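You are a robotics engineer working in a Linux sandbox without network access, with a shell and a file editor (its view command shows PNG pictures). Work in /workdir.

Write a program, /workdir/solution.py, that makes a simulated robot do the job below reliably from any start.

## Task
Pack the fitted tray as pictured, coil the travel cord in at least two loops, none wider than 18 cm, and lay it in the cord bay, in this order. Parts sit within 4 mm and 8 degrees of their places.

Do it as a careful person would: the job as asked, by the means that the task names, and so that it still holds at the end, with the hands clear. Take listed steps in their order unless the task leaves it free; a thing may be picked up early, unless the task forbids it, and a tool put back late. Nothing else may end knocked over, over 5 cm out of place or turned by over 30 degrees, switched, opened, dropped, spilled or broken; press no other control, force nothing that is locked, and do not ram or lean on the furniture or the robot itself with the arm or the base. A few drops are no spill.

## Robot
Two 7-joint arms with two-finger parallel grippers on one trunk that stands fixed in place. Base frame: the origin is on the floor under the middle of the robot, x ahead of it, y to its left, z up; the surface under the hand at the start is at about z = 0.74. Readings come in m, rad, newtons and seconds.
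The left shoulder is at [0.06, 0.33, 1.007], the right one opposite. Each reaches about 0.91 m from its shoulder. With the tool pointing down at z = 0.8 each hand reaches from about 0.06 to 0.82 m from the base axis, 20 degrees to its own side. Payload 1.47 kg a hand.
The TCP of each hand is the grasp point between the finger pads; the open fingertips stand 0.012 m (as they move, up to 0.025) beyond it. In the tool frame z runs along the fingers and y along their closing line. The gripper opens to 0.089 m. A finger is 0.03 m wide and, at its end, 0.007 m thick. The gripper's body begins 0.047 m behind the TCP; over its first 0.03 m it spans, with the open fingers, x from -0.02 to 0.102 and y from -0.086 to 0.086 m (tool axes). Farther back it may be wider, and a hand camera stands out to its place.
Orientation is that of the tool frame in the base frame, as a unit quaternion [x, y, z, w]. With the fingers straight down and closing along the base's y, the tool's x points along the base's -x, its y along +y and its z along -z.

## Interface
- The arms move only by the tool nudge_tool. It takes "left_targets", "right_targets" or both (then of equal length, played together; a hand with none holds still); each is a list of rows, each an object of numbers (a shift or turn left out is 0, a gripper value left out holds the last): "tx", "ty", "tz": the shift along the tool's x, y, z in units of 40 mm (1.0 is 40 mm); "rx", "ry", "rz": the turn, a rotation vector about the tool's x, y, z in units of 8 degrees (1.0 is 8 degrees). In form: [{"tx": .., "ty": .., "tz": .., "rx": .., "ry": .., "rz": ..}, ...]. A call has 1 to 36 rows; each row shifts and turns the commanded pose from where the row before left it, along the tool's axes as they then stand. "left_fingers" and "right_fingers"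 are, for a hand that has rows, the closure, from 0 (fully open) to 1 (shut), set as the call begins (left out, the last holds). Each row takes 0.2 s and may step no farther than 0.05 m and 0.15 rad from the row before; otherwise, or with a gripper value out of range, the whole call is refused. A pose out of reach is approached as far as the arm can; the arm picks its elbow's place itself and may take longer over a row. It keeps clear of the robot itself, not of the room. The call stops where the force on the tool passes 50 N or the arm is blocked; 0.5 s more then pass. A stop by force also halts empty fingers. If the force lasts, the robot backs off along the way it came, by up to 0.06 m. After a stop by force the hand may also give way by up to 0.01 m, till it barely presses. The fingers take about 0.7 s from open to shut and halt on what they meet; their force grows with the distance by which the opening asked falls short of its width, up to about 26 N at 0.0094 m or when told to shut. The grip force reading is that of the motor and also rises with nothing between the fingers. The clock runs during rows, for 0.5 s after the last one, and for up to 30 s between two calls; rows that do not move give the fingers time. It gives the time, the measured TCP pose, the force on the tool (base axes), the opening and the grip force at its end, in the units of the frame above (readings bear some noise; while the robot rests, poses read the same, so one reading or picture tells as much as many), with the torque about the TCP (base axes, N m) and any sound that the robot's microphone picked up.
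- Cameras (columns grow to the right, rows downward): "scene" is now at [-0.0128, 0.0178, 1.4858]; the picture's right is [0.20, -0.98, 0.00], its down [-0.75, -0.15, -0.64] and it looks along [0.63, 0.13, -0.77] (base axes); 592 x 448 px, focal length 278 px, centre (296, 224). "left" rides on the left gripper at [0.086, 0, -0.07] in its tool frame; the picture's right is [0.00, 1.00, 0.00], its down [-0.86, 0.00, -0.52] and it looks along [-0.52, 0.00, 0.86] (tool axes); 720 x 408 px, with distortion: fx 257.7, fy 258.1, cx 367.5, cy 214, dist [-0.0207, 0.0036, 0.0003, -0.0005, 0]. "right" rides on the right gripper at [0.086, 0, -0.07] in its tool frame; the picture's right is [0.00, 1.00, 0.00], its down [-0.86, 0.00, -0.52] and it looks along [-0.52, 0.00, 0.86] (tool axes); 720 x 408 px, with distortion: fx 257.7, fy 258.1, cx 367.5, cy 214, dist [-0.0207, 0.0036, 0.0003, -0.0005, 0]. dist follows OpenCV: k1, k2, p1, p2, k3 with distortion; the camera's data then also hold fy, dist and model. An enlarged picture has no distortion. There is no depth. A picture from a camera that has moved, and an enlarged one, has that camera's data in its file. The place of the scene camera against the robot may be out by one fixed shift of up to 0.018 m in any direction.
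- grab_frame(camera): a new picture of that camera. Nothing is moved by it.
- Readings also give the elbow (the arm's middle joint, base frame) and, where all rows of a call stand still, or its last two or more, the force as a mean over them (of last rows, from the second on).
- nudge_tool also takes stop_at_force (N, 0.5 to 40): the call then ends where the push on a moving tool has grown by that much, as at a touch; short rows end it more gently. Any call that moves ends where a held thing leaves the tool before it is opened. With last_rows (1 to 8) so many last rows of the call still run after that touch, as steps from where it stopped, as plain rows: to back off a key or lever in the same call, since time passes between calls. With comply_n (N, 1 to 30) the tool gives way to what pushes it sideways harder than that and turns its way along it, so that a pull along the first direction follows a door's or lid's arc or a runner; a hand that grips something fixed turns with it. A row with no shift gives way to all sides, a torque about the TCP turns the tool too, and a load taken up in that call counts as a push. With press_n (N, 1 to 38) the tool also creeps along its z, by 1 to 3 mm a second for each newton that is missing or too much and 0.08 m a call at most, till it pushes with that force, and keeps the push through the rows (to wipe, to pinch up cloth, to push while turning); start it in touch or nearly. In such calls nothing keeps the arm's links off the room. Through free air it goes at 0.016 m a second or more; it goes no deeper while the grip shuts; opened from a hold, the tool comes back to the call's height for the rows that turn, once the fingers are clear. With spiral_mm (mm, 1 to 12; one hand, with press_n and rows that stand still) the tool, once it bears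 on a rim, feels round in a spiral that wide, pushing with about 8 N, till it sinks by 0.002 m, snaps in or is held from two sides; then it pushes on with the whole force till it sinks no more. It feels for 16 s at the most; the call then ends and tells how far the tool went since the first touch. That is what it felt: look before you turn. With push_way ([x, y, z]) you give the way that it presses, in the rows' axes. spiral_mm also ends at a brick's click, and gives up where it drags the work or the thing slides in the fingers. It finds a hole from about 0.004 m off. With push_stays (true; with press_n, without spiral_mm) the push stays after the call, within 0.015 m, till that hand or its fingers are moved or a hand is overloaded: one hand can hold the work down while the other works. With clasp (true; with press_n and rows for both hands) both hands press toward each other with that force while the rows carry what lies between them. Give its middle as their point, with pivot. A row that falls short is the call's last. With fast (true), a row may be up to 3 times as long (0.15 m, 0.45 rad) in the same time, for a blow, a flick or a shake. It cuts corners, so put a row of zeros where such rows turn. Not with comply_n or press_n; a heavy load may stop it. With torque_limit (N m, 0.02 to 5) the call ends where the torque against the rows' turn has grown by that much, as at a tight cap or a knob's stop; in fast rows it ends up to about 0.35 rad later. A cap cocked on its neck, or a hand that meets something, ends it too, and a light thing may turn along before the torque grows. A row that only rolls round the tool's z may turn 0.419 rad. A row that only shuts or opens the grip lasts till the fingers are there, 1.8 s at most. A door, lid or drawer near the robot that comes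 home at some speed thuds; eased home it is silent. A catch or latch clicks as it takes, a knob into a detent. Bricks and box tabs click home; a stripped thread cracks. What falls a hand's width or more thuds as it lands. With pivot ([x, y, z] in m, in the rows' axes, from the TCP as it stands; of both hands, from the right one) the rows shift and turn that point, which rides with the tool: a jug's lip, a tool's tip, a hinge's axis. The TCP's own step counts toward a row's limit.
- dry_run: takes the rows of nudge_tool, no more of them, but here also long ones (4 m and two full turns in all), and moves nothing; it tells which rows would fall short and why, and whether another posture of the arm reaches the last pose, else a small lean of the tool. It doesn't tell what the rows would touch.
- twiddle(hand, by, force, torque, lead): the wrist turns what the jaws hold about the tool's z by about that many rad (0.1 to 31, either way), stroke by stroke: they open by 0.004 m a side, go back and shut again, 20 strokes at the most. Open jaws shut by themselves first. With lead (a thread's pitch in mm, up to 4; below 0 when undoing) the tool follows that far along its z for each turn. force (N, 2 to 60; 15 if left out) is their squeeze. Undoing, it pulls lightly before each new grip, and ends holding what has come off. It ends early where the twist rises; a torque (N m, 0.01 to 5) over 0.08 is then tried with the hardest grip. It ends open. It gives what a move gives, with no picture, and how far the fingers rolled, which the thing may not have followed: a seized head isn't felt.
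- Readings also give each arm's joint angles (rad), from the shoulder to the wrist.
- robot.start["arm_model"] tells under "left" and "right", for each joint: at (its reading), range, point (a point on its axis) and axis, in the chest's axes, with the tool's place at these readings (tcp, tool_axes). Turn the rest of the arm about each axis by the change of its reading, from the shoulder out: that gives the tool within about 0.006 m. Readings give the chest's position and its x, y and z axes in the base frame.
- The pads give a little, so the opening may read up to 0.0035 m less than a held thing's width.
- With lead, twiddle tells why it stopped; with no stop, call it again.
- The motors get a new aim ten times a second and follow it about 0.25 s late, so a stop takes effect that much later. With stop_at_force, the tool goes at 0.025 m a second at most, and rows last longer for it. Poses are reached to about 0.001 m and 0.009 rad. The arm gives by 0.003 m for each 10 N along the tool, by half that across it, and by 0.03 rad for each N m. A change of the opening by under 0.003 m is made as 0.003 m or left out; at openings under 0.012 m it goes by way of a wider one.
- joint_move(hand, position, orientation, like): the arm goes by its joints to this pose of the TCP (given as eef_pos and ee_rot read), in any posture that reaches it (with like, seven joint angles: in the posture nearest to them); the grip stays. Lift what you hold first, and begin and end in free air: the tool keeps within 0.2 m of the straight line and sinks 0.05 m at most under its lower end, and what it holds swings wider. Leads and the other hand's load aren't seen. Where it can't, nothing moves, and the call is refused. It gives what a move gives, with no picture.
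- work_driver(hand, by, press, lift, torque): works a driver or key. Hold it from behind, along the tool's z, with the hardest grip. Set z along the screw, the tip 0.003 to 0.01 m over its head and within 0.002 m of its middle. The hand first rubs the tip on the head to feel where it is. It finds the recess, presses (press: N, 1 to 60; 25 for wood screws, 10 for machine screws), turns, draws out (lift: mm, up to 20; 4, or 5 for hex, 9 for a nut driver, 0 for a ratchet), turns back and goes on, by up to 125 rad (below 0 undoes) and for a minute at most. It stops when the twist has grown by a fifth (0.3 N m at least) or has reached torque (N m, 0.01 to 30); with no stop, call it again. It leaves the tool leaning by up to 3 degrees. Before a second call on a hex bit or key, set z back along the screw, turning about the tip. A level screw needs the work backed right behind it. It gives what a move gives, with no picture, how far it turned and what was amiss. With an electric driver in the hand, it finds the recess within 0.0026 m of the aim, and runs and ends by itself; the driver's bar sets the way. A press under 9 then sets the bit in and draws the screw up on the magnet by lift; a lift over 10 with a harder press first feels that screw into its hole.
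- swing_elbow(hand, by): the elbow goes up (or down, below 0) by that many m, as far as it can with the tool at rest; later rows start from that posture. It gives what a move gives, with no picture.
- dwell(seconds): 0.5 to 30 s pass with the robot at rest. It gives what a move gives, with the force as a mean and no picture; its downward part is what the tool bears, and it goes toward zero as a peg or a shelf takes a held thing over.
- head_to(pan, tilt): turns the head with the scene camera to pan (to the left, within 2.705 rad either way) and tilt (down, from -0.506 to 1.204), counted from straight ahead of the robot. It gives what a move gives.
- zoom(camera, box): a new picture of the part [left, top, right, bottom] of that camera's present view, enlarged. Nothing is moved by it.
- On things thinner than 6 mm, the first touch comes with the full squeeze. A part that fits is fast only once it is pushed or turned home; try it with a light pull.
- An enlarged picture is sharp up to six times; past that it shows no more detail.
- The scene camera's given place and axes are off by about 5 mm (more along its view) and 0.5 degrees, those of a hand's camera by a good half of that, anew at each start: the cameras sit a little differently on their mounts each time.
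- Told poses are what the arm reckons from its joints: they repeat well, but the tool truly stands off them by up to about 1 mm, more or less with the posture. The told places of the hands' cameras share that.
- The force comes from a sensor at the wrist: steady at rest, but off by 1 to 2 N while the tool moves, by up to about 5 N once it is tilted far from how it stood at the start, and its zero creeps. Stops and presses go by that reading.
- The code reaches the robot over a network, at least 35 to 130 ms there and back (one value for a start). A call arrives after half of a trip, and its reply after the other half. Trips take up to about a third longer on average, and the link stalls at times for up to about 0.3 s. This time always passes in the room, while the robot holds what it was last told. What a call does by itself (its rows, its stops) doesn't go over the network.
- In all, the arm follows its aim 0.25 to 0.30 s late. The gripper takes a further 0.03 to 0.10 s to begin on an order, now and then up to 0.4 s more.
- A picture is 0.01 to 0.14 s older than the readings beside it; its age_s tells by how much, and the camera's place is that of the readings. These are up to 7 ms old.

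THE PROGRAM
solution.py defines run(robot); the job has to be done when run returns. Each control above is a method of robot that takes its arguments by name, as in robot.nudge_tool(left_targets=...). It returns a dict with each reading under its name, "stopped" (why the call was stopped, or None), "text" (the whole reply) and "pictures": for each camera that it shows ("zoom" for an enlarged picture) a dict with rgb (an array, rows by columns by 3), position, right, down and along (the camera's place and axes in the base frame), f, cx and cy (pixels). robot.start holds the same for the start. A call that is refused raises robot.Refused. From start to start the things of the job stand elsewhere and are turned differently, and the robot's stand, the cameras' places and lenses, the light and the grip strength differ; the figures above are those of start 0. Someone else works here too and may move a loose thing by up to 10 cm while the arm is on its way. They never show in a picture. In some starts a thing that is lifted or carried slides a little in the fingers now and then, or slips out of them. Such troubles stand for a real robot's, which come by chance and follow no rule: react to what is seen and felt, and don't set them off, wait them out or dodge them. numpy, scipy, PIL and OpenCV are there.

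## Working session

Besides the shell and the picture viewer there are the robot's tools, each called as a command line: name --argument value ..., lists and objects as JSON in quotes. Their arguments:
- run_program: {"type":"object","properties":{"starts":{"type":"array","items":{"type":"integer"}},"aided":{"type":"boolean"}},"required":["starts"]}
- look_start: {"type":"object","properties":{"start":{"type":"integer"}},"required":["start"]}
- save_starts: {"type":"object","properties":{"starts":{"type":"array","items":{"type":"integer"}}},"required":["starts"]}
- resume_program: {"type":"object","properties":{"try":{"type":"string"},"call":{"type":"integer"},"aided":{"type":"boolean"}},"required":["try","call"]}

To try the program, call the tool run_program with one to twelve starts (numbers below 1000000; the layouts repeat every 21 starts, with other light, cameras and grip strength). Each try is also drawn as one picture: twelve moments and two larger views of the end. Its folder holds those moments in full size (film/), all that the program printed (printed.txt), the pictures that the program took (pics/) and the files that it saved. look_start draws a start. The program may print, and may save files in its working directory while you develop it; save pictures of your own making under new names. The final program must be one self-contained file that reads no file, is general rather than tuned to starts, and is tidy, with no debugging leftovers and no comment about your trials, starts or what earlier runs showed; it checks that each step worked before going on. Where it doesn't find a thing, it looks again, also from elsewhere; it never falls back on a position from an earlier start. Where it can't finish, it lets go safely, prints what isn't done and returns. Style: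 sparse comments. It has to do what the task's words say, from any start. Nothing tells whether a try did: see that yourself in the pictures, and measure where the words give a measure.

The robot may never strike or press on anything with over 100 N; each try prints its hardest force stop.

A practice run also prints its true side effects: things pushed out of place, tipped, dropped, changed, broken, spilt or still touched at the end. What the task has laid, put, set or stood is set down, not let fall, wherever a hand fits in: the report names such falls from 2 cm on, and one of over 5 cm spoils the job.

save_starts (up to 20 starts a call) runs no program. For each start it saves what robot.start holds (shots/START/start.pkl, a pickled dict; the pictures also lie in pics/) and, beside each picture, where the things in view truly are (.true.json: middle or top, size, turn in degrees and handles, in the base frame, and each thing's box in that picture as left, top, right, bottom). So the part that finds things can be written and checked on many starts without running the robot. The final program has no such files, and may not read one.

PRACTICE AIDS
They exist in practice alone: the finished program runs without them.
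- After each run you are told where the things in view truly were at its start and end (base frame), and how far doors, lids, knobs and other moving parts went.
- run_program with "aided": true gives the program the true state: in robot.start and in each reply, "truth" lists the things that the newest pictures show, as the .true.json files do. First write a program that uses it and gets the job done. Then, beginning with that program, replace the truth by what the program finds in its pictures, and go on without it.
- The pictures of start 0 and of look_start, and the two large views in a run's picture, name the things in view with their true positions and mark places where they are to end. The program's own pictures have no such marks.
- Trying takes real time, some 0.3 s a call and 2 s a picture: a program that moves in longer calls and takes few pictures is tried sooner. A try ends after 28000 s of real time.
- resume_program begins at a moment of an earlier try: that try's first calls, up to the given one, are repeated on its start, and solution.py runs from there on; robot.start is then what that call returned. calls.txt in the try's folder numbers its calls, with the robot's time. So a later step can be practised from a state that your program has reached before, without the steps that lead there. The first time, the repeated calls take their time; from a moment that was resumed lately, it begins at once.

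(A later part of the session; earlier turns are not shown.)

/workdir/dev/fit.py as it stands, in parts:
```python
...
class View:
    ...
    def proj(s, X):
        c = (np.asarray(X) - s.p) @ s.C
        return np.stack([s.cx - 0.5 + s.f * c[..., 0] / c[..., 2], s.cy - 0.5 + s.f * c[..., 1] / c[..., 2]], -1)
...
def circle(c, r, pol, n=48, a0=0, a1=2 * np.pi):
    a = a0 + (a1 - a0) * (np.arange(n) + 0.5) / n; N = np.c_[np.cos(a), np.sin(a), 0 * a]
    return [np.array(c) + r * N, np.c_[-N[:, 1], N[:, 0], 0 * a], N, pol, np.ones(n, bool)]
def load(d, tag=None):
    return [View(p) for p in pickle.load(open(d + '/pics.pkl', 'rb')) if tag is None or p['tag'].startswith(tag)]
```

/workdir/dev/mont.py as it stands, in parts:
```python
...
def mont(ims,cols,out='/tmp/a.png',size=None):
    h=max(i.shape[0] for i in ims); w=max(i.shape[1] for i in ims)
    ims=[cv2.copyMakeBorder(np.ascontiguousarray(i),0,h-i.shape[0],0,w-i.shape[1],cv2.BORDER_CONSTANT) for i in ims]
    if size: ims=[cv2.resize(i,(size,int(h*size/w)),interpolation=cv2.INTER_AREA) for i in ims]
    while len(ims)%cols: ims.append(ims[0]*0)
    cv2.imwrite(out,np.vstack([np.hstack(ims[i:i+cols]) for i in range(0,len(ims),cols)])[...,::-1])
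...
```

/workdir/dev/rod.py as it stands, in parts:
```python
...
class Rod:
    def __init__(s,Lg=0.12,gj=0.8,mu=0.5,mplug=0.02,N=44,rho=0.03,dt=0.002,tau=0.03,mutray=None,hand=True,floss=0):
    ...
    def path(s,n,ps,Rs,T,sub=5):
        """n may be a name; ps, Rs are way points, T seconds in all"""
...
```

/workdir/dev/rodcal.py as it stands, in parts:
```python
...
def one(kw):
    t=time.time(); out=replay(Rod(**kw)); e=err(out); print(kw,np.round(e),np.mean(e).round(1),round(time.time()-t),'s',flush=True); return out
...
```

```bash
cd /workdir && cat dev/rod.py && cat dev/rodcal.py
```

```text
import numpy as np, mujoco
from scipy.spatial.transform import Rotation as Rot
from scipy.ndimage import gaussian_filter1d
TRAY=np.array([0.625,0.11,0.])
HD=np.array([-np.sin(0.197),-np.cos(0.197),0]); ROOT=np.array([0.054,0,0])+0.136*HD
D0=(np.array([.653,.503,.782]),Rot.from_rotvec([.24,.14,-.022]).as_matrix())
D1=(np.array([.514,.25,.781]),np.eye(3))
def wxyz(R): return np.roll(Rot.from_matrix(R).as_quat(),1)
def rest(N):
    W=np.load('/workdir/dev/cord0.npy'); r=D0[0]+D0[1]@ROOT
    P=np.c_[W,np.full(len(W),0.7425)]; s=np.arange(len(P))*.01
    P[:,:2]+=(r[:2]-P[0,:2])*np.exp(-s/.03)[:,None]; P[:,2]+=(r[2]-.7425)*np.exp(-s/.02)+.0035*np.exp(-(1.1-s)/.03)
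    Q=np.r_[2*P[0]-P[8:0:-1],P,2*P[-1]-P[-2:-10:-1]]; P=gaussian_filter1d(Q,0.8,axis=0)[8:-8]
    c=np.r_[0,np.cumsum(np.linalg.norm(np.diff(P,axis=0),axis=1))]; u=np.linspace(0,c[-1],N+1)
    return np.c_[[np.interp(u,c,P[:,k]) for k in range(3)]].T
def f(v): return ' '.join(f'{x:.6g}' for x in np.ravel(v))
class Rod:
    def __init__(s,Lg=0.12,gj=0.8,mu=0.5,mplug=0.02,N=44,rho=0.03,dt=0.002,tau=0.03,mutray=None,hand=True,floss=0):
        s.N=N; s.dt=dt; P=rest(N); l=np.linalg.norm(P[1]-P[0]); s.l=l; EI=rho*9.81*Lg**3; k=EI/l; mutray=mutray or mu
        Fs=[]
        for i in range(N+1):
            t=(P[i+1]-P[i]) if i<N else np.array([0,-1,0.055]); t=t/np.linalg.norm(t); y=np.cross([0,0,1],t); y/=np.linalg.norm(y); Fs.append(np.array([t,y,np.cross(t,y)]).T)
        body=''; pp,pR=D0
        arm=k*dt*dt*1.0
        for i in range(N+1):
            body+=f'<body name="c{i}" pos="{f(pR.T@(P[i]-pp))}" quat="{f(wxyz(pR.T@Fs[i]))}">'; pp,pR=P[i],Fs[i]
            m=2 if i in(0,N) else 1
            for ax,kk in (('0 1 0',k*m),('0 0 1',k*m),('1 0 0',k*gj*m)):
                body+=f'<joint type="hinge" axis="{ax}" stiffness="{kk}" damping="{kk*tau}" armature="{arm}"/>'
            if i<N: body+=f'<geom type="capsule" fromto="0 0 0 {np.linalg.norm(P[i+1]-P[i])} 0 0" size="0.0025" mass="{rho*l}" friction="{mu}" {"contype=\'0\' conaffinity=\'0\'" if i==0 else ""}/>'
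            else: body+=f'<geom type="capsule" fromto="0.005 0 0 0.02 0 0" size="0.006" mass="{mplug*.2}" friction="{mu}"/><geom type="box" pos="0.037 0 0" size="0.015 0.015 0.0085" mass="{mplug*.75}" friction="{mu}"/><geom type="box" pos="0.06 0 0" size="0.008 0.007 0.003" mass="{mplug*.05}" friction="{mu}"/>'
        body+='</body>'*(N+1)
        def box(x0,x1,y0,y1,z1): return f'<geom type="box" pos="{f(TRAY+[(x0+x1)/2,(y0+y1)/2,.72+(z1+.02)/2])}" size="{f([(x1-x0)/2,(y1-y0)/2,(z1+.02)/2])}" friction="{mutray}" contype="0"/>'
        tray=box(-.125,.125,-.188,.188,.005)+box(-.125,-.121,-.188,.188,.029)+box(.121,.125,-.188,.188,.029)+box(-.125,.125,-.188,-.184,.029)+box(.043,.047,-.188,-.008,.029)+box(-.055,.047,-.012,-.008,.029)+box(-.098,-.052,.034,.05,.043)
        for c,r,h in (((.01,.048),.04,.03),((.01,.048),.025,.061),((.09,.028),.014,.079)):
            tray+=f'<geom type="cylinder" pos="{f(TRAY+[*c,.74+h/2])}" size="{r} {h/2}" friction="{mu}" contype="0"/>'
        tray+=f'<geom type="capsule" fromto="{f(TRAY+[.086,-.11,.761])} {f(TRAY+[.086,-.16,.761])}" size="0.016" friction="{mu}" contype="0"/>'
        tray+=f'<geom type="box" pos="0.888 0.14 0.873" euler="0 40 0" size="0.003 0.19 0.172" friction="{mu}" contype="0"/>'
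        h0=np.array([.054,0,0])
        hands=''.join(f'''<body name="{h}" mocap="true" pos="0 {y} 2">
<geom type="box" pos="0 0 -0.085" size="0.025 0.05 0.04" contype="0" conaffinity="{int(hand)}" friction="{mu}"/><geom type="box" pos="0.086 0 -0.08" size="0.015 0.02 0.015" contype="0" conaffinity="{int(hand)}" friction="{mu}"/></body>
<body name="{h}a" mocap="true" pos="0 {y} 2.5"><geom type="box" pos="0 0 -0.012" size="0.015 0.0035 0.036" contype="0" conaffinity="2" friction="{mu}"/></body>
<body name="{h}b" mocap="true" pos="0 {y} 3"><geom type="box" pos="0 0 -0.012" size="0.015 0.0035 0.036" contype="0" conaffinity="2" friction="{mu}"/></body>''' for h,y in (('right',-1),('left',1)))
        xml=f'''<mujoco><option timestep="{dt}" integrator="implicitfast" cone="elliptic" impratio="3" iterations="20" jacobian="dense" solver="Newton" tolerance="1e-6"/>
<default><geom solref="0.005 1" solimp="0.95 0.99 0.001"/></default><worldbody><geom type="plane" pos="0 0 0.74" size="2 2 1" friction="{mu}" contype="0"/>{tray}
<body name="dryer" mocap="true" pos="{f(D0[0])}" quat="{f(wxyz(D0[1]))}"><geom type="capsule" fromto="{f(h0)} {f(h0+.105*HD)}" size="0.015" contype="0" friction="{mu}"/><geom type="capsule" fromto="0.036 0 0 0.1 0 0" size="0.035" contype="0" friction="{mu}"/>{body}</body>{hands}</worldbody>
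<equality><weld name="right" body1="right" body2="c{N}" active="false" solref="0.005 1" solimp="0.99 0.999 0.001" torquescale="0.3"/><weld name="left" body1="left" body2="c{N}" active="false" solref="0.005 1" solimp="0.99 0.999 0.001" torquescale="0.3"/></equality></mujoco>'''
        s.m=mujoco.MjModel.from_xml_string(xml); s.d=mujoco.MjData(s.m); s.ids=[s.m.body(f'c{i}').id for i in range(N+1)]
        for i in range(N): s.m.geom_contype[s.m.body_geomadr[s.ids[i]]]*=3
        s.mid={n:s.m.body(n).mocapid[0] for n in ('dryer','right','left','righta','rightb','lefta','leftb')}; s.gap={'left':0.027,'right':0.027}
        mujoco.mj_forward(s.m,s.d); s.log=[]
    def nodes(s): return s.d.xpos[s.ids].copy()
    def frame(s,i=-1): return s.d.xpos[s.ids[i]].copy(),s.d.xmat[s.ids[i]].reshape(3,3).copy()
    def pose(s,n): return s.d.mocap_pos[s.mid[n]].copy(),Rot.from_quat(np.roll(s.d.mocap_quat[s.mid[n]],-1)).as_matrix()
    def put(s,n,p,R):
        q=wxyz(R); s.d.mocap_pos[s.mid[n]]=p; s.d.mocap_quat[s.mid[n]]=q
        if n!='dryer':
            for k,g in (('a',1),('b',-1)): s.d.mocap_pos[s.mid[n+k]]=p+R[:,1]*g*(s.gap[n]/2+.0035); s.d.mocap_quat[s.mid[n+k]]=q
    def grip(s,h,i=-1,rel=None):
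        p,R=s.pose(h); q,Q=s.frame(i); e=s.m.equality(h).id; s.m.eq_obj2id[e]=s.ids[i]
        a,B=rel if rel is not None else (R.T@(q-p),R.T@Q)
        s.m.eq_data[e,:3]=0; s.m.eq_data[e,3:6]=a; s.m.eq_data[e,6:10]=wxyz(B); s.d.eq_active[e]=1
    def release(s,h): s.d.eq_active[s.m.equality(h).id]=0
    def wait(s,T): mujoco.mj_step(s.m,s.d,max(1,int(round(T/s.dt))))
    def path(s,n,ps,Rs,T,sub=5):
        """n may be a name; ps, Rs are way points, T seconds in all"""
        p0,R0=s.pose(n); ps=np.r_[[p0],ps]; qs=np.array([wxyz(R) for R in [R0,*Rs]])
        for i in range(1,len(qs)):
            if qs[i]@qs[i-1]<0: qs[i]*=-1
        K=max(1,int(T/s.dt/sub)); u=np.arange(1,K+1)/K*(len(ps)-1); g=np.arange(len(ps))
        P=np.c_[[np.interp(u,g,ps[:,k]) for k in range(3)]].T; Q=np.c_[[np.interp(u,g,qs[:,k]) for k in range(4)]].T; Q/=np.linalg.norm(Q,axis=1)[:,None]
        Y=Rot.from_quat(np.roll(Q,-1,1)).apply([0,1,0])
        for p,q,y in zip(P,Q,Y):
            s.d.mocap_pos[s.mid[n]]=p; s.d.mocap_quat[s.mid[n]]=q
            if n!='dryer':
                for k,g in (('a',1),('b',-1)): s.d.mocap_pos[s.mid[n+k]]=p+y*g*(s.gap[n]/2+.0035); s.d.mocap_quat[s.mid[n+k]]=q
            mujoco.mj_step(s.m,s.d,sub)
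    def move(s,n,p,R,speed=0.2,rest=0.4):
        p0,R0=s.pose(n); rv=Rot.from_matrix(R0.T@R).as_rotvec(); T=max(np.linalg.norm(p-p0)/speed,np.linalg.norm(rv)/(speed*3.3),0.2)
        u=np.arange(1,9)/8; s.path(n,[p0+(p-p0)*x for x in u],[R0@Rot.from_rotvec(rv*x).as_matrix() for x in u],T)
        if rest: s.wait(rest)
    def save(s): return [a.copy() for a in (s.d.qpos,s.d.qvel,s.d.mocap_pos,s.d.mocap_quat,s.d.eq_active,s.m.eq_data,s.m.eq_obj2id)]
    def restore(s,st):
        for a,b in zip((s.d.qpos,s.d.qvel,s.d.mocap_pos,s.d.mocap_quat,s.d.eq_active,s.m.eq_data,s.m.eq_obj2id),st): a[:]=b
        mujoco.mj_forward(s.m,s.d)
def aim(yaw=0.0,pitch=0.0,roll=0.0): return Rot.from_euler('ZYZ',[yaw,-pitch,roll]).as_matrix()@np.diag([1.,-1.,-1.])
GD=np.array([HD,np.cross([0,0,-1],HD),[0,0,-1]]).T; gD=np.array([0.054,0,0.008])+0.058*HD
def carry(r,p,R,speed=.15): Rd=R@GD.T; r.move('dryer',np.array(p)-Rd@gD,Rd,speed)
def replay(r):
    out={}; r.wait(.3); p=D0[0]+D0[1]@gD; place=D1[0]+gD
    carry(r,p+[0,-.01,.1],D0[1]@GD,.1); carry(r,[.5,.38,.88],GD); out['a']=r.nodes()
    carry(r,[.38,.3,.86],GD); carry(r,[.38,.05,.86],GD); out['b']=r.nodes()
    carry(r,place+[0,-.03,.07],GD); carry(r,place+[0,0,.05],GD); out['c']=r.nodes(); carry(r,place,GD,.05); r.wait(.5); out['0']=r.nodes()
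    a=np.radians(-26); R=aim(a); c=np.array([.527,-.256,.748]); d=np.array([np.cos(a),np.sin(a),0]); p=c-.006*d+[0,0,.018]
    F=Rot.from_euler('ZY',[a,-.09]).as_matrix(); rel=(R.T@(c-.0345*F[:,0]-p),R.T@F)
    q,Q=r.frame(); R1=Q@rel[1].T; r.put('right',q-R1@rel[0],R1); r.grip('right',rel=rel); r.move('right',p,R)
    for k,(q,Q) in enumerate(((p+[0,0,.1],R),([.45,-.3,1.1],aim(-.8)),([.45,-.65,1.1],aim(-1.4)),([.4,-.85,1.],aim(-1.4)),([.4,-.65,.9],aim(-1.4)),([.4,-.3,.85],aim(-1.4)),([.4,-.3,.768],aim(-1.4)))):
        r.move('right',np.array(q),Q,rest=.8); out[str(k+1)]=r.nodes()
    return out
from rod import *; from shape import *; import time,sys
V=[v for v in loadc('runs/007_start0')+loadc('runs/008_start0') if v.hand=='scene' and v.tag!='8']
for v in V:
    g=v.rgb.mean(2).astype(np.float32); bh=cv2.morphologyEx(cv2.GaussianBlur(g,(0,0),.6),cv2.MORPH_BLACKHAT,np.ones((7,7),np.uint8))
    v.dt=cv2.distanceTransform((~((bh>28)&(g<95))).astype(np.uint8),cv2.DIST_L2,3)/v.f*900
def err(out): return [np.minimum(map_coordinates(v.dt,v.proj(out[v.tag]).T[::-1],order=1,cval=0),50).mean() for v in V]
def one(kw):
    t=time.time(); out=replay(Rod(**kw)); e=err(out); print(kw,np.round(e),np.mean(e).round(1),round(time.time()-t),'s',flush=True); return out
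if __name__=='__main__':
    from multiprocessing import Pool
    with Pool(2) as p: p.map(one,[dict(Lg=L,mu=m) for L in (.08,.11,.14,.18) for m in (.3,.7)])
```

View /workdir/start0/pics/000_scene.png

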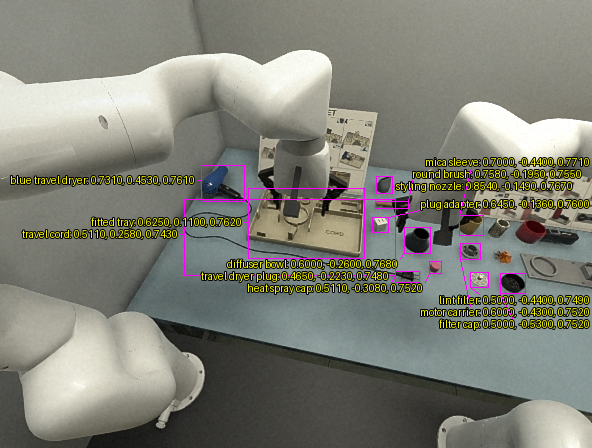

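```bash
cd /workdir && cat dev/mont.py && cat solution.py | sed -n '95,140p' && ls runs/008_start0 runs/007_start0 && python3 - <<'E'
import pickle
for r in ['005_start0','006_start0','007_start0','008_start0','004_start0','003_start0']:
    try:
        P=pickle.load(open(f'runs/{r}/pics.pkl','rb'))
        print(r,[(i,p['tag'],p['hand']) for i,p in enumerate(P)])
    except Exception as e: print(r,e)
E
```

```text
import sys,pickle,cv2,numpy as np
def mont(ims,cols,out='/tmp/a.png',size=None):
    h=max(i.shape[0] for i in ims); w=max(i.shape[1] for i in ims)
    ims=[cv2.copyMakeBorder(np.ascontiguousarray(i),0,h-i.shape[0],0,w-i.shape[1],cv2.BORDER_CONSTANT) for i in ims]
    if size: ims=[cv2.resize(i,(size,int(h*size/w)),interpolation=cv2.INTER_AREA) for i in ims]
    while len(ims)%cols: ims.append(ims[0]*0)
    cv2.imwrite(out,np.vstack([np.hstack(ims[i:i+cols]) for i in range(0,len(ims),cols)])[...,::-1])
if __name__=='__main__':
    P=pickle.load(open(sys.argv[1]+'/pics.pkl','rb'))
    sel=eval(sys.argv[2]); 
    if isinstance(sel,str): sel=[i for i,p in enumerate(P) if p['tag'].startswith(sel)]
    print([(i,P[i]['tag']) for i in sel])
    mont([P[i]['rgb'] for i in sel],int(sys.argv[3]),size=int(sys.argv[4]) if len(sys.argv)>4 else None)
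        c = R.T @ (np.array(point) - p) - [0.086, 0, -0.07]
        z = c @ [-0.516, 0, 0.8565]; u = 367.5 + 257.7 * c[1] / z; v = 214 + 258.1 * (c @ [-0.8565, 0, -0.516]) / z
        hh = np.clip(257.7 * size / z / 2, 34, 204); w = hh * 720 / 408
        u = np.clip(u, w, 720 - w); v = np.clip(v, hh, 408 - hh)
        return s.snap(h, tag, [u - w, v - hh, u + w, v + hh])
    def dump(s):
        pickle.dump(s.pics, open('pics.pkl', 'wb'))
def truth(robot):
    return {t['name']: t for t in robot.start['truth']}

def here(robot):
    robot.start.update({k: v for k, v in robot.dwell(seconds=0.5).items() if k != 'pictures'})

def run(robot):
    here(robot); b = Bot(robot)
    def scene(tag):
        b.snap('scene', tag)
    def force(h):
        r = robot.dwell(seconds=0.5); b.last = r; print('force', r[h+'_wrist_force'], r[h+'_ft_torque'], r[h+'_finger_gap'])
    robot.head_to(pan=0.0, tilt=0.87)
    b.jump('left', [0.35, 0.33, 1.0], aim(0, 0.2))
    scene('0')
    r = robot.grab_frame(camera='scene'); T = {t['name']: t for t in r['truth']}; print(T['travel dryer plug'], T['travel cord'])
    c = np.array([0.527, -0.256, 0.748]); a = np.radians(-116 + 90)
    d = np.array([np.cos(a), np.sin(a), 0])
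    R = aim(a, 0.0, 0)
    p = c - 0.006 * d + [0, 0, 0.018]
    b.jump('right', p + [0, 0, 0.1], R); b.fingers('right', 0.45); b.snap('right', 'pre'); force('right')
    b.move('right', p, R, step=0.02); b.fingers('right', 1)
    b.move('right', p + [0, 0, 0.1], R, step=0.02); force('right'); scene('1')
    b.move('right', [0.45, -0.3, 1.1], aim(-0.8, 0, 0)); force('right'); scene('2')
    b.move('right', [0.45, -0.65, 1.1], aim(-1.4, 0, 0)); force('right'); scene('3')
    b.move('right', [0.4, -0.85, 1.0], aim(-1.4, 0, 0)); force('right'); scene('4')
    b.move('right', [0.4, -0.65, 0.9], aim(-1.4, 0, 0)); force('right'); scene('5')
    b.move('right', [0.4, -0.3, 0.85], aim(-1.4, 0, 0)); force('right'); scene('6')
    b.move('right', [0.4, -0.3, 0.768], aim(-1.4, 0, 0)); b.fingers('right', 0.4); b.move('right', [0.4, -0.4, 1.0], aim(-1.4, 0, 0)); scene('7')
    robot.dwell(seconds=10); scene('8')
    b.dump()
runs/007_start0:
calls.txt
film
film.png
pics
pics.pkl
printed.txt
solution.py

runs/008_start0:
calls.txt
film
film.png
pics
pics.pkl
printed.txt
solution.py
005_start0 [(0, 'fingers0', 'left'), (1, 'fingers0z', 'left'), (2, 'fingers0.5', 'left'), (3, 'fingers0.5z', 'left'), (4, 'fingers1', 'left'), (5, 'fingers1z', 'left'), (6, 'fingers0', 'right'), (7, 'fingers0z', 'right'), (8, 'fingers0.5', 'right'), (9, 'fingers0.5z', 'right'), (10, 'fingers1', 'right'), (11, 'fingers1z', 'right'), (12, 'tray', 'left'), (13, 'tray', 'left'), (14, 'tray', 'left'), (15, 'tray', 'left'), (16, 'tray', 'left'), (17, 'tray', 'right'), (18, 'tray', 'right'), (19, 'tray', 'right'), (20, 'tray', 'right')]
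006_start0 [(0, 'diffuser bowl', 'right'), (1, 'diffuser bowl', 'right'), (2, 'diffuser bowl', 'right'), (3, 'diffuser bowl', 'right'), (4, 'plug adapter', 'right'), (5, 'plug adapter', 'right'), (6, 'plug adapter', 'right'), (7, 'plug adapter', 'right'), (8, 'heat spray cap', 'right'), (9, 'heat spray cap', 'right'), (10, 'heat spray cap', 'right'), (11, 'heat spray cap', 'right'), (12, 'heat spray', 'right'), (13, 'heat spray', 'right'), (14, 'heat spray', 'right'), (15, 'heat spray', 'right'), (16, 'round brush', 'right'), (17, 'round brush', 'right'), (18, 'round brush', 'right'), (19, 'round brush', 'right'), (20, 'styling nozzle', 'right'), (21, 'styling nozzle', 'right'), (22, 'styling nozzle', 'right'), (23, 'styling nozzle', 'right'), (24, 'travel dryer plug', 'right'), (25, 'travel dryer plug', 'right'), (26, 'travel dryer plug', 'right'), (27, 'travel dryer plug', 'right'), (28, 'dryer', 'left'), (29, 'dryer', 'left'), (30, 'dryer', 'left'), (31, 'dryer', 'left'), (32, 'dryer', 'left'), (33, 'cradle', 'left'), (34, 'cradle', 'left'), (35, 'cradle', 'left'), (36, 'cord', 'left'), (37, 'cord', 'left')]
007_start0 [(0, 'grip', 'left'), (1, 'lift', 'left'), (2, 'level', 'left'), (3, 'a', 'scene'), (4, 'b', 'scene'), (5, 'c', 'scene'), (6, 'above', 'left'), (7, 'down', 'left'), (8, 'done', 'left'), (9, 'done', 'left')]
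008_start0 [(0, '0', 'scene'), (1, 'pre', 'right'), (2, '1', 'scene'), (3, '2', 'scene'), (4, '3', 'scene'), (5, '4', 'scene'), (6, '5', 'scene'), (7, '6', 'scene'), (8, '7', 'scene'), (9, '8', 'scene')]
004_start0 [Errno 2] No such file or directory: 'runs/004_start0/pics.pkl'
003_start0 [Errno 2] No such file or directory: 'runs/003_start0/pics.pkl'
```

```bash
cd /workdir && python3 dev/mont.py runs/008_start0 "[0,2,3,4,5,6,7,8,9]" 3 && cp /tmp/a.png /tmp/b.png && python3 dev/mont.py runs/007_start0 "[3,4,5,7,8,9]" 2; ls runs/003_start0 runs/004_start0 runs/002_start1 runs/*/pics | head -100
```

```text
[(0, '0'), (2, '1'), (3, '2'), (4, '3'), (5, '4'), (6, '5'), (7, '6'), (8, '7'), (9, '8')]
[(3, 'a'), (4, 'b'), (5, 'c'), (7, 'down'), (8, 'done'), (9, 'done')]
runs/002_start1:
pics

runs/002_start1/pics:
000_left.json
000_left.png
000_right.json
000_right.png
000_scene.json
000_scene.png

runs/003_start0:
calls.txt
film
film.png
pics
printed.txt
solution.py

runs/003_start0/pics:
000_left.json
000_left.png
000_right.json
000_right.png
000_scene.json
000_scene.png
003_scene.json
003_scene.png
004_zoom.json
004_zoom.png
006_left.json
006_left.png
007_zoom.json
007_zoom.png
009_left.json
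009_left.png
010_zoom.json
010_zoom.png

runs/004_start0:
calls.txt
film
film.png
pics
printed.txt
solution.py

runs/004_start0/pics:
000_left.json
000_left.png
000_right.json
000_right.png
000_scene.json
000_scene.png
002_left.json
002_left.png
003_zoom.json
003_zoom.png
004_zoom.json
004_zoom.png
005_zoom.json
005_zoom.png
006_zoom.json
006_zoom.png
007_zoom.json
007_zoom.png
008_zoom.json
008_zoom.png
011_left.json
011_left.png
012_zoom.json
012_zoom.png
014_left.json
014_left.png
015_zoom.json
015_zoom.png

runs/005_start0/pics:
000_left.json
000_left.png
000_right.json
000_right.png
000_scene.json
000_scene.png
003_left.json
003_left.png
004_zoom.json
004_zoom.png
007_left.json
007_left.png
008_zoom.json
008_zoom.png
010_left.json
010_left.png
011_zoom.json
011_zoom.png
016_right.json
016_right.png
017_zoom.json
017_zoom.png
```

View /tmp/b.png

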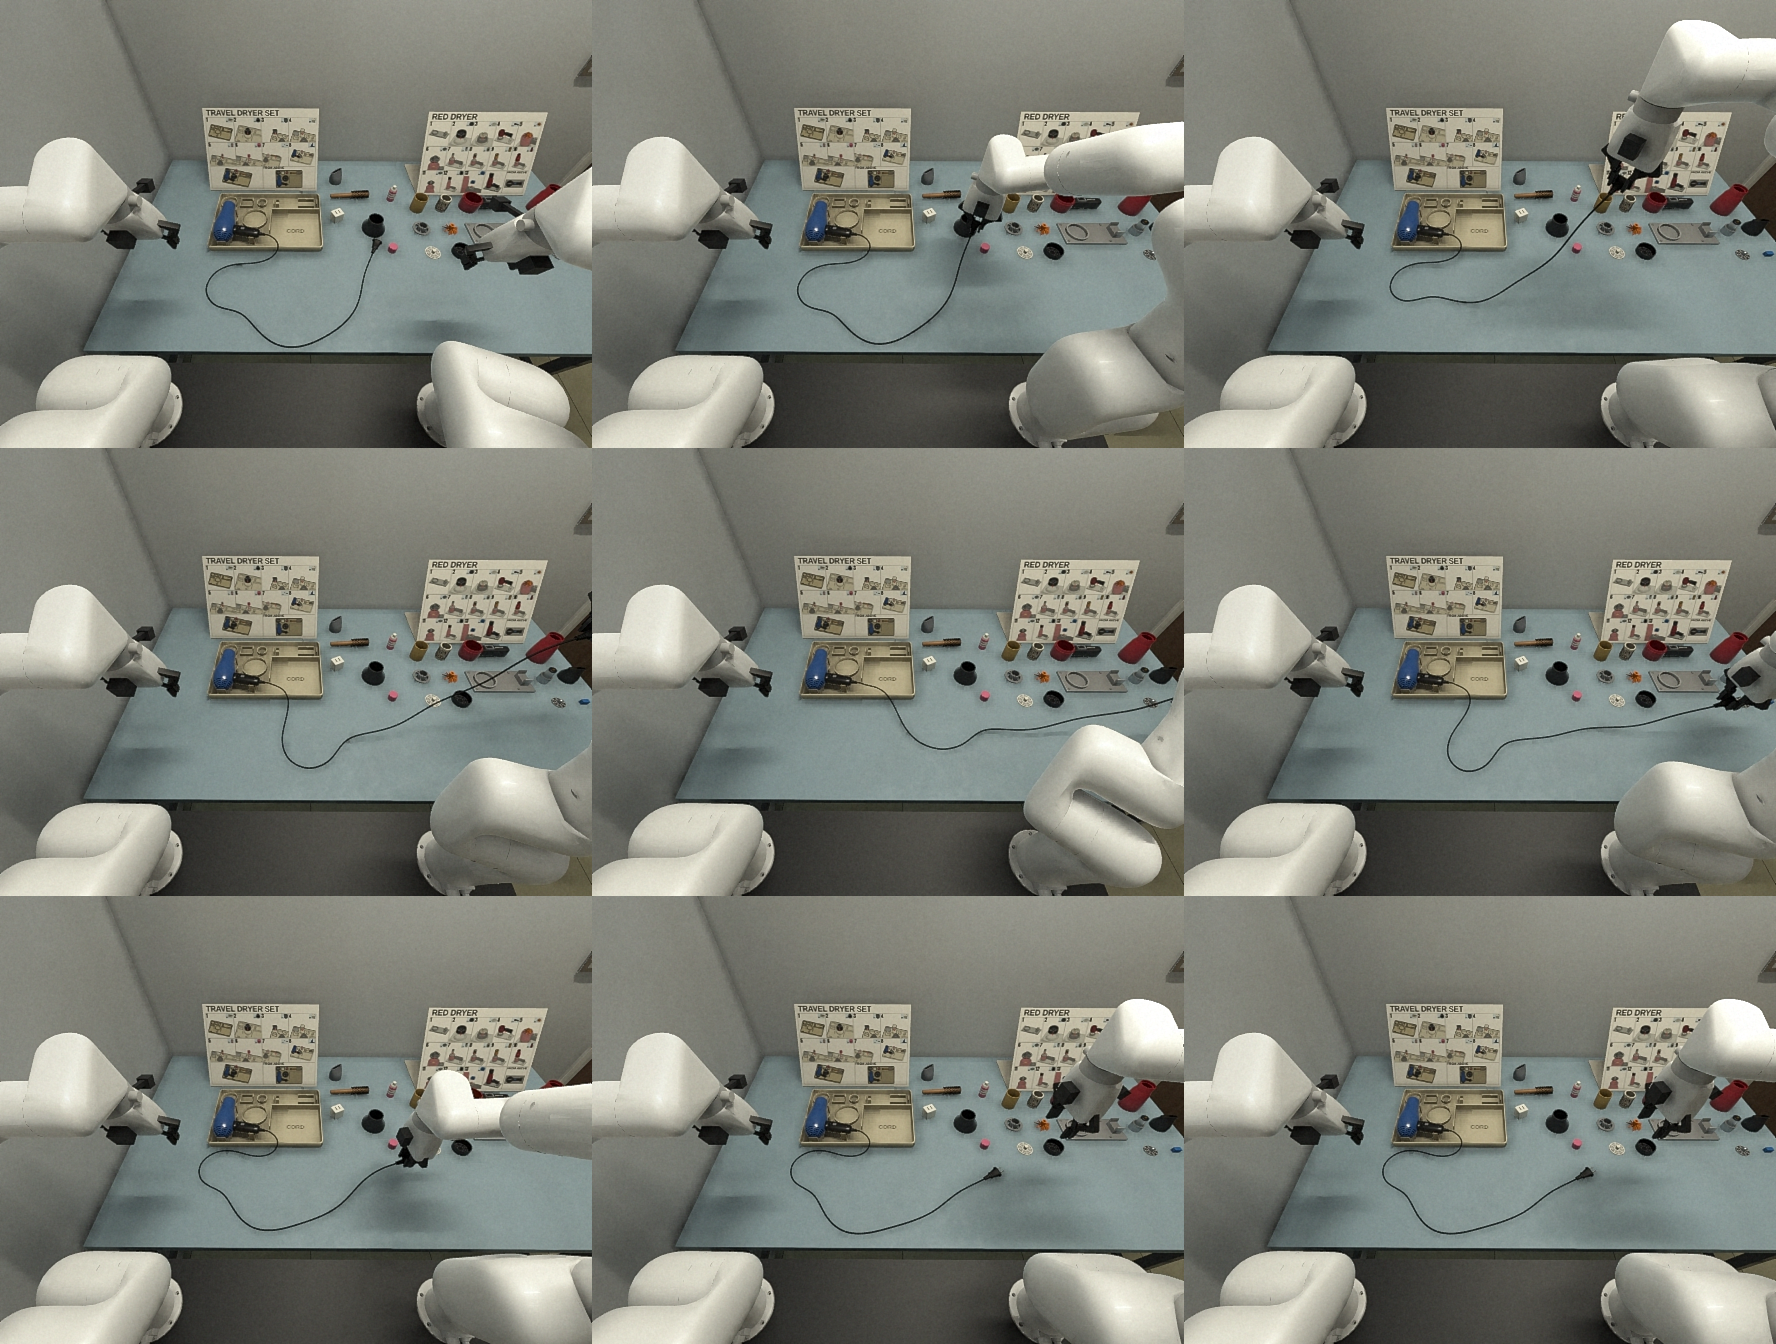

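View /tmp/a.png

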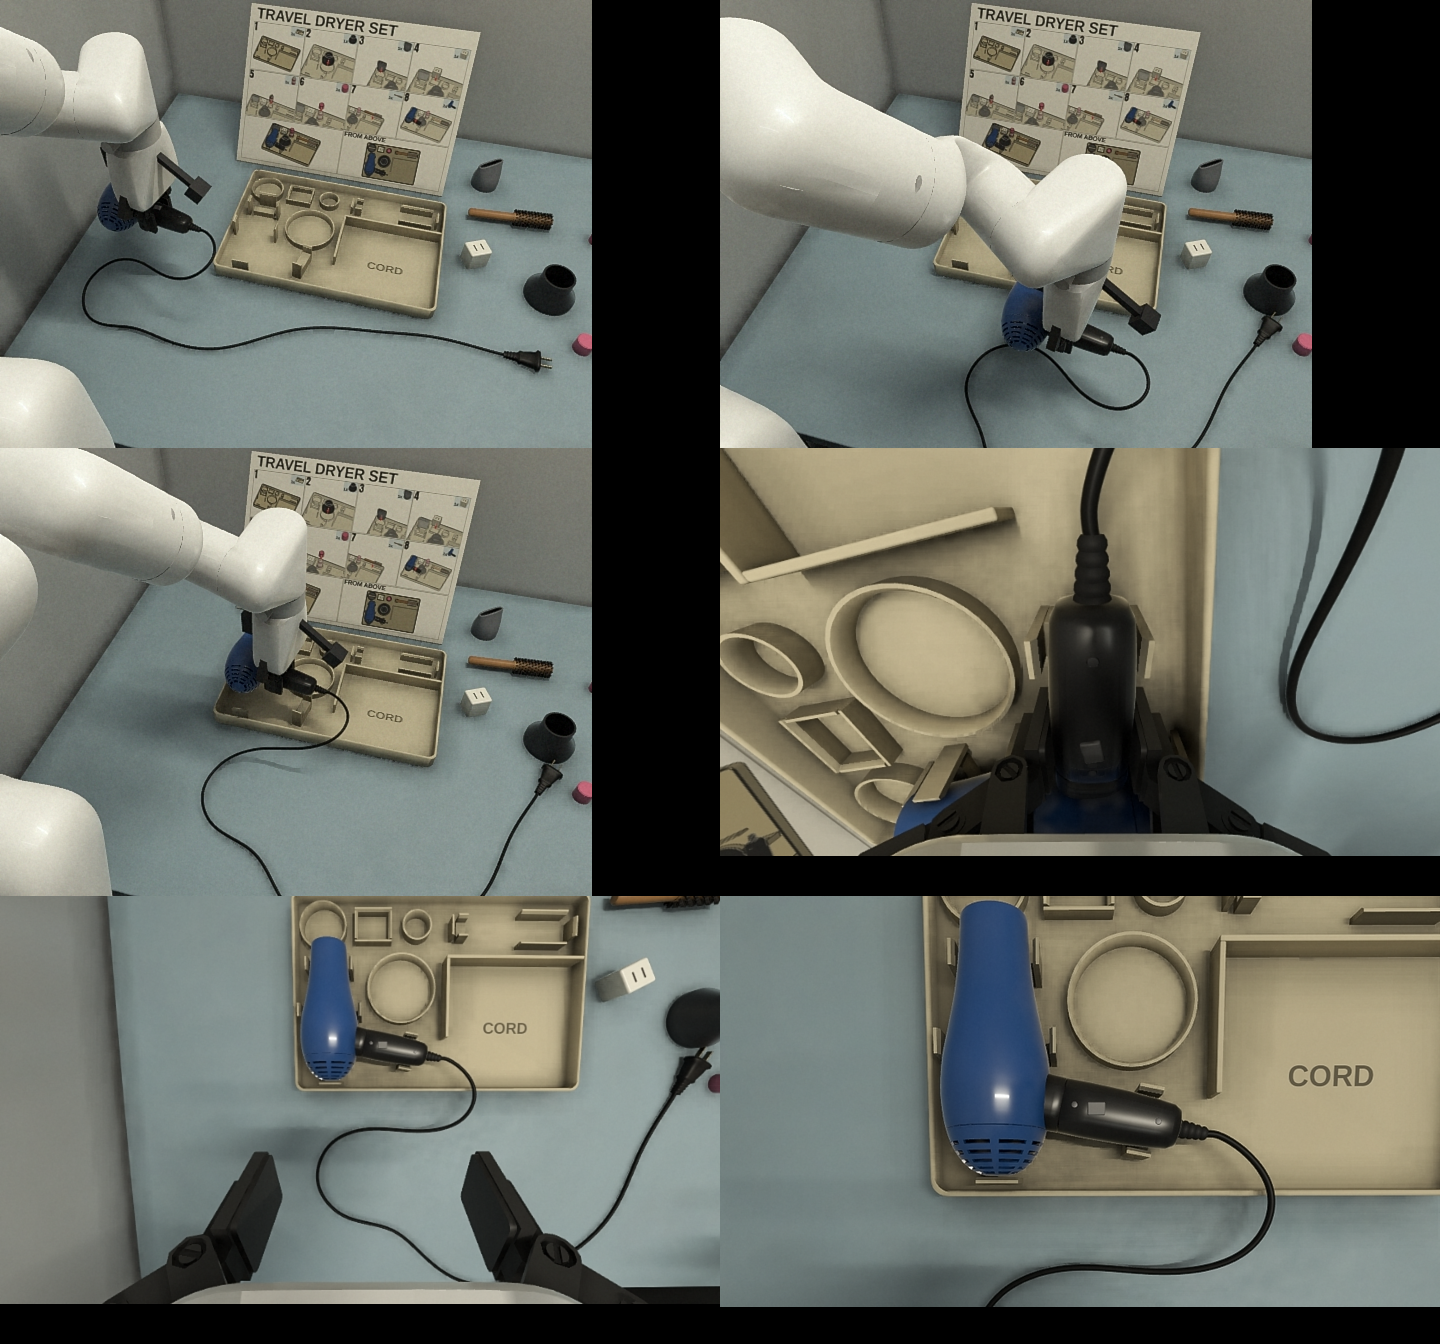

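```bash
cd /workdir && cat dev/shape.py | head -40 && sed -n 1,45p dev/fit.py && cat > dev/rodview.py <<'E'
from rodcal import *; from mont import mont
kw=eval('dict('+sys.argv[1]+')'); out=one(kw); ims=[]
for v in V:
    im=np.ascontiguousarray(v.rgb).copy(); u=v.proj(out[v.tag])
    for p in u: cv2.circle(im,tuple(np.round(p*16).astype(int)),20,(255,0,0),-1,cv2.LINE_AA,4)
    ims.append(im[100:,:])
mont([ims[i] for i in (0,2,3,5,6,10)],3)
E
python3 dev/rodview.py "Lg=.14,mu=.3,dt=.004,N=37"
```

```text
from fit import *; from mont import mont
MC=Rot.from_matrix(np.array([[0,1,0],[-0.8565,0,-0.5161],[-0.5161,0,0.8565]]).T).as_matrix()
CAL={'left':np.array([-2.0,0.8,-8.1,0.7,-0.3,2.3])/1000,'right':np.array([-3.2,-0.4,3.5,-0.3,-0.9,-4.3])/1000}
def loadc(d,tag=None,cal=CAL):
    V=load(d,tag)
    for v in V:
        if v.hand=='scene': continue
        v.R=v.C0@MC.T; v.p0=v.tcp+v.R@[0.086,0,-0.07]; v.set(cal[v.hand])
    return V
def ring(z,a,b=None,e=2.0,n=48,c=(0,0)):
    t=np.arange(n)*2*np.pi/n; b=a if b is None else b
    return np.c_[c[0]+a*np.sign(np.cos(t))*np.abs(np.cos(t))**(2/e),c[1]+b*np.sign(np.sin(t))*np.abs(np.sin(t))**(2/e),np.full(n,z)]
def loft(rings): return [np.r_[a,b] for a,b in zip(rings,rings[1:])]
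def outline(v,pieces,step,free=0):
    H=[]
    for V in pieces:
        uv=v.proj(V); a=cv2.convexHull(uv.astype(np.float32),returnPoints=False)[:,0]; b=np.roll(a,-1)
        d=uv[b]-uv[a]; L=np.linalg.norm(d,axis=1)+1e-9; n=np.c_[d[:,1],-d[:,0]]/L[:,None]
        H.append((uv,a,b,L,n))
    out=[];off=0
    for i,(uv,a,b,L,n) in enumerate(H):
        c=np.r_[0,np.cumsum(L)]; s=np.arange(step/2,c[-1],step); k=np.searchsorted(c,s)-1; t=(s-c[k])/L[k]
        p=uv[a[k]]*(1-t[:,None])+uv[b[k]]*t[:,None]; ok=np.ones(len(p),bool)
        if i<len(H)-free:
          for j,(u2,a2,b2,L2,n2) in enumerate(H):
            if j!=i: ok&=((p+0.6*n[k])@n2.T-(u2[a2]*n2).sum(1)).max(1)>0
        out.append((off+a[k][ok],off+b[k][ok],t[ok],n[k][ok])); off+=len(uv)
    return [np.concatenate(x) for x in zip(*out)]
def search2(v,uv,n,reach,mingrad=2):
    k=np.arange(-reach,reach+.01,.5); S=v.sample(uv[:,None]+k[None,:,None]*n[:,None])
    g=np.linalg.norm(S[:,2:]-S[:,:-2],axis=2)/1.7; bad=np.isnan(g).any(1); g=np.nan_to_num(g)
    i=np.clip((g*np.exp(-.5*(k[1:-1]/reach)**2)).argmax(1),1,g.shape[1]-2); r=np.arange(len(uv))
    a,b,c=g[r,i-1],g[r,i],g[r,i+1]; ok=(b>mingrad)&(b>=a)&(b>=c)&~bad
    d=k[1:-1][i]+.5*np.clip(.5*(a-c)/(a-2*b+c-1e-9),-1,1)
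    return uv+d[:,None]*n,ok
def sfit(views,build,P,free,reaches,nfree=0,step=5,reg=100):
    P={k:np.atleast_1d(np.array(x,float)) for k,x in P.items()}
    def unpack(x):
        i=0
        for k in free: P[k]=x[i:i+len(P[k])].copy(); i+=len(P[k])
import numpy as np, cv2, pickle
from scipy.spatial.transform import Rotation as Rot
from scipy.optimize import least_squares
from scipy.ndimage import map_coordinates
np.set_printoptions(precision=4, suppress=True, linewidth=200)
class View:
    def __init__(s, pic):
        s.__dict__.update(pic); s.rgbf = cv2.GaussianBlur(pic['rgb'].astype(np.float32), (0, 0), 0.8)
        s.C0 = np.array([pic['right'], pic['down'], pic['along']]).T; s.C0 = Rot.from_matrix(s.C0).as_matrix(); s.p0 = np.array(pic['position']); s.set(np.zeros(6))
    def set(s, c):
        s.p = s.p0 + s.C0 @ c[:3]; s.C = s.C0 @ Rot.from_rotvec(c[3:6]).as_matrix()
    def proj(s, X):
        c = (np.asarray(X) - s.p) @ s.C
        return np.stack([s.cx - 0.5 + s.f * c[..., 0] / c[..., 2], s.cy - 0.5 + s.f * c[..., 1] / c[..., 2]], -1)
    def ray(s, uv):
        uv = np.asarray(uv, float); d = np.stack([(uv[..., 0] - s.cx + 0.5) / s.f, (uv[..., 1] - s.cy + 0.5) / s.f, np.ones(uv.shape[:-1])], -1) @ s.C.T
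        return d / np.linalg.norm(d, axis=-1, keepdims=True)
    def onplane(s, uv, z):
        d = s.ray(uv); return s.p + d * ((z - s.p[2]) / d[..., 2:])
    def sample(s, uv):
        uv = uv.astype(np.float32); sh = uv.shape[:-1]; uv = uv.reshape(-1, sh[-1], 2)
        return cv2.remap(s.rgbf, uv[..., 0], uv[..., 1], cv2.INTER_LINEAR, borderMode=cv2.BORDER_CONSTANT, borderValue=(np.nan,) * 3).reshape(*sh, 3)
    def ortho(s, x0, x1, y0, y1, z, res):
        X, Y = np.meshgrid(np.arange(x1, x0, -res), np.arange(y1, y0, -res), indexing='ij')
        uv = s.proj(np.stack([X, Y, X * 0 + z], -1)).astype(np.float32)
        return cv2.remap(s.rgb, uv[..., 0], uv[..., 1], cv2.INTER_CUBIC)
def search(v, X, N, pol, reach, mingrad=2.0):
    """X points, N outward 3D directions; pol +1 inside brighter, -1 darker, 0 any, 2 inside warmer"""
    X, T = X
    uv = v.proj(X); t = v.proj(X + 1e-4 * T) - uv; t /= np.linalg.norm(t, axis=1)[:, None] + 1e-12
    n = np.c_[t[:, 1], -t[:, 0]]; o = v.proj(X + 1e-4 * N) - uv; n *= np.sign((n * o).sum(1))[:, None]
    k = np.arange(-reach, reach + 0.01, 0.5)
    S = v.sample(uv[:, None] + k[None, :, None] * n[:, None])
    G = (S[:, :-2] - S[:, 2:]); g = G.mean(2)
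    pol = np.broadcast_to(pol, len(X))[:, None]
    g = np.where(pol == 0, np.linalg.norm(G, axis=2) / 1.7, np.where(pol == 2, G[..., 0] - G[..., 2], g * pol))
    bad = np.isnan(g).any(1); g = np.nan_to_num(g)
    gw = g * np.exp(-0.5 * (k[1:-1] / reach) ** 2)
    i = np.clip(gw.argmax(1), 1, g.shape[1] - 2); r = np.arange(len(X))
    a, b, c = g[r, i - 1], g[r, i], g[r, i + 1]
    ok = (b > mingrad) & (b >= a) & (b >= c) & ~bad
    d = k[1:-1][i] + 0.5 * np.clip(0.5 * (a - c) / (a - 2 * b + c - 1e-9), -1, 1)
    return uv + d[:, None] * n, n, ok
def fit(views, model, P, free, reaches, setup=None, scale=0.5, verbose=True, mingrad=2.0):
    """P dict of arrays; model(P, v) -> X, T, N, pol, vis"""
{'Lg': 0.14, 'mu': 0.3, 'dt': 0.004, 'N': 37} [29.  7. 24. 33. 19. 18.  6.  7.  7.  6.  9.] 15.0 24 s
```

View /tmp/a.png

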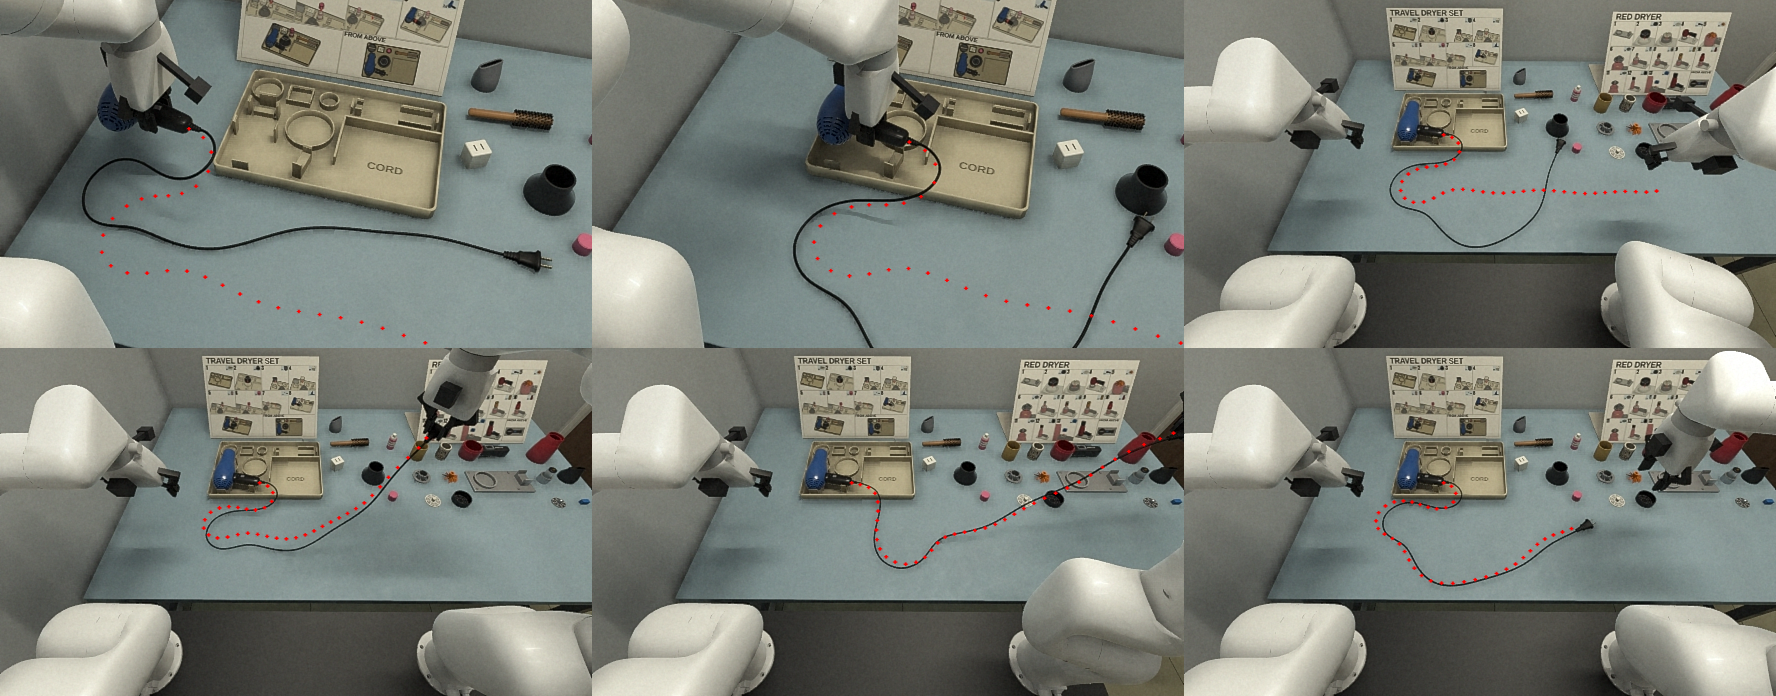

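```bash
cd /workdir && python3 - <<'E'
import re
s=open('dev/rod.py').read()
s=s.replace("def __init__(s,Lg=0.12,gj=0.8,mu=0.5,mplug=0.02,N=44,rho=0.03,dt=0.002,tau=0.03,mutray=None,hand=True,floss=0):","def __init__(s,Lg=0.14,gj=0.8,mu=0.5,mplug=0.025,N=40,rho=0.03,dt=0.008,tau=0.03,mutray=None,hand=True,cone='elliptic',it=10,solver='Newton'):")
s=s.replace('''cone="elliptic" impratio="3" iterations="20" jacobian="dense" solver="Newton" tolerance="1e-6"''','''cone="{cone}" impratio="3" iterations="{it}" jacobian="dense" solver="{solver}" tolerance="1e-5"''')
s=s.replace('solref="0.005 1" solimp="0.95 0.99 0.001"','solref="{2*dt} 1" solimp="0.99 0.999 0.001"').replace('solref="0.005 1" solimp="0.99 0.999 0.001"','solref="{2*dt} 1" solimp="0.999 0.9999 0.001"')
s=s.replace("def path(s,n,ps,Rs,T,sub=5):","def path(s,n,ps,Rs,T,sub=1):")
open('dev/rod.py','w').write(s)
E
cat > /tmp/t.py <<'E'
import sys; sys.path.insert(0,'/workdir/dev')
from rodcal import *
from multiprocessing import Pool
with Pool(2) as p: p.map(one,[dict(mu=.5),dict(mu=.5,cone='pyramidal'),dict(mu=.5,solver='CG',it=30),dict(mu=.5,solver='PGS',it=30),dict(mu=.5,dt=.015),dict(mu=1.0,dt=.015)],1)
E
OMP_NUM_THREADS=1 python3 /tmp/t.py
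```

```text
{'mu': 0.5, 'cone': 'pyramidal'} [12. 32. 33. 27. 29. 28. 26. 27. 27. 29. 26.] 26.9 10 s
{'mu': 0.5} [24.  8. 21. 30. 20. 21.  6.  5. 12. 18. 20.] 16.8 10 s
{'mu': 0.5, 'solver': 'PGS', 'it': 30} [29.  8. 24. 32. 19. 20.  6.  5. 12. 22. 21.] 18.0 2 s
{'mu': 0.5, 'solver': 'CG', 'it': 30} [ 9. 35. 10. 16. 28. 28. 27. 33. 30. 28. 29.] 24.7 7 s
{'mu': 0.5, 'dt': 0.015} [14. 35. 45. 34. 42. 29. 37. 34. 35. 30. 43.] 34.3 14 s
{'mu': 1.0, 'dt': 0.015} [26.  5. 36. 31. 30. 28. 29. 30. 31. 27. 27.] 27.4 11 sWARNING: Nan, Inf or huge value in QACC at DOF 0. The simulation is unstable. Time = 0.3520.

WARNING: Nan, Inf or huge value in QACC at DOF 8. The simulation is unstable. Time = 0.5280.

WARNING: Nan, Inf or huge value in QACC at DOF 0. The simulation is unstable. Time = 0.3040.

WARNING: Nan, Inf or huge value in QACC at DOF 38. The simulation is unstable. Time = 0.2700.

WARNING: Nan, Inf or huge value in QACC at DOF 1. The simulation is unstable. Time = 4.6200.
```

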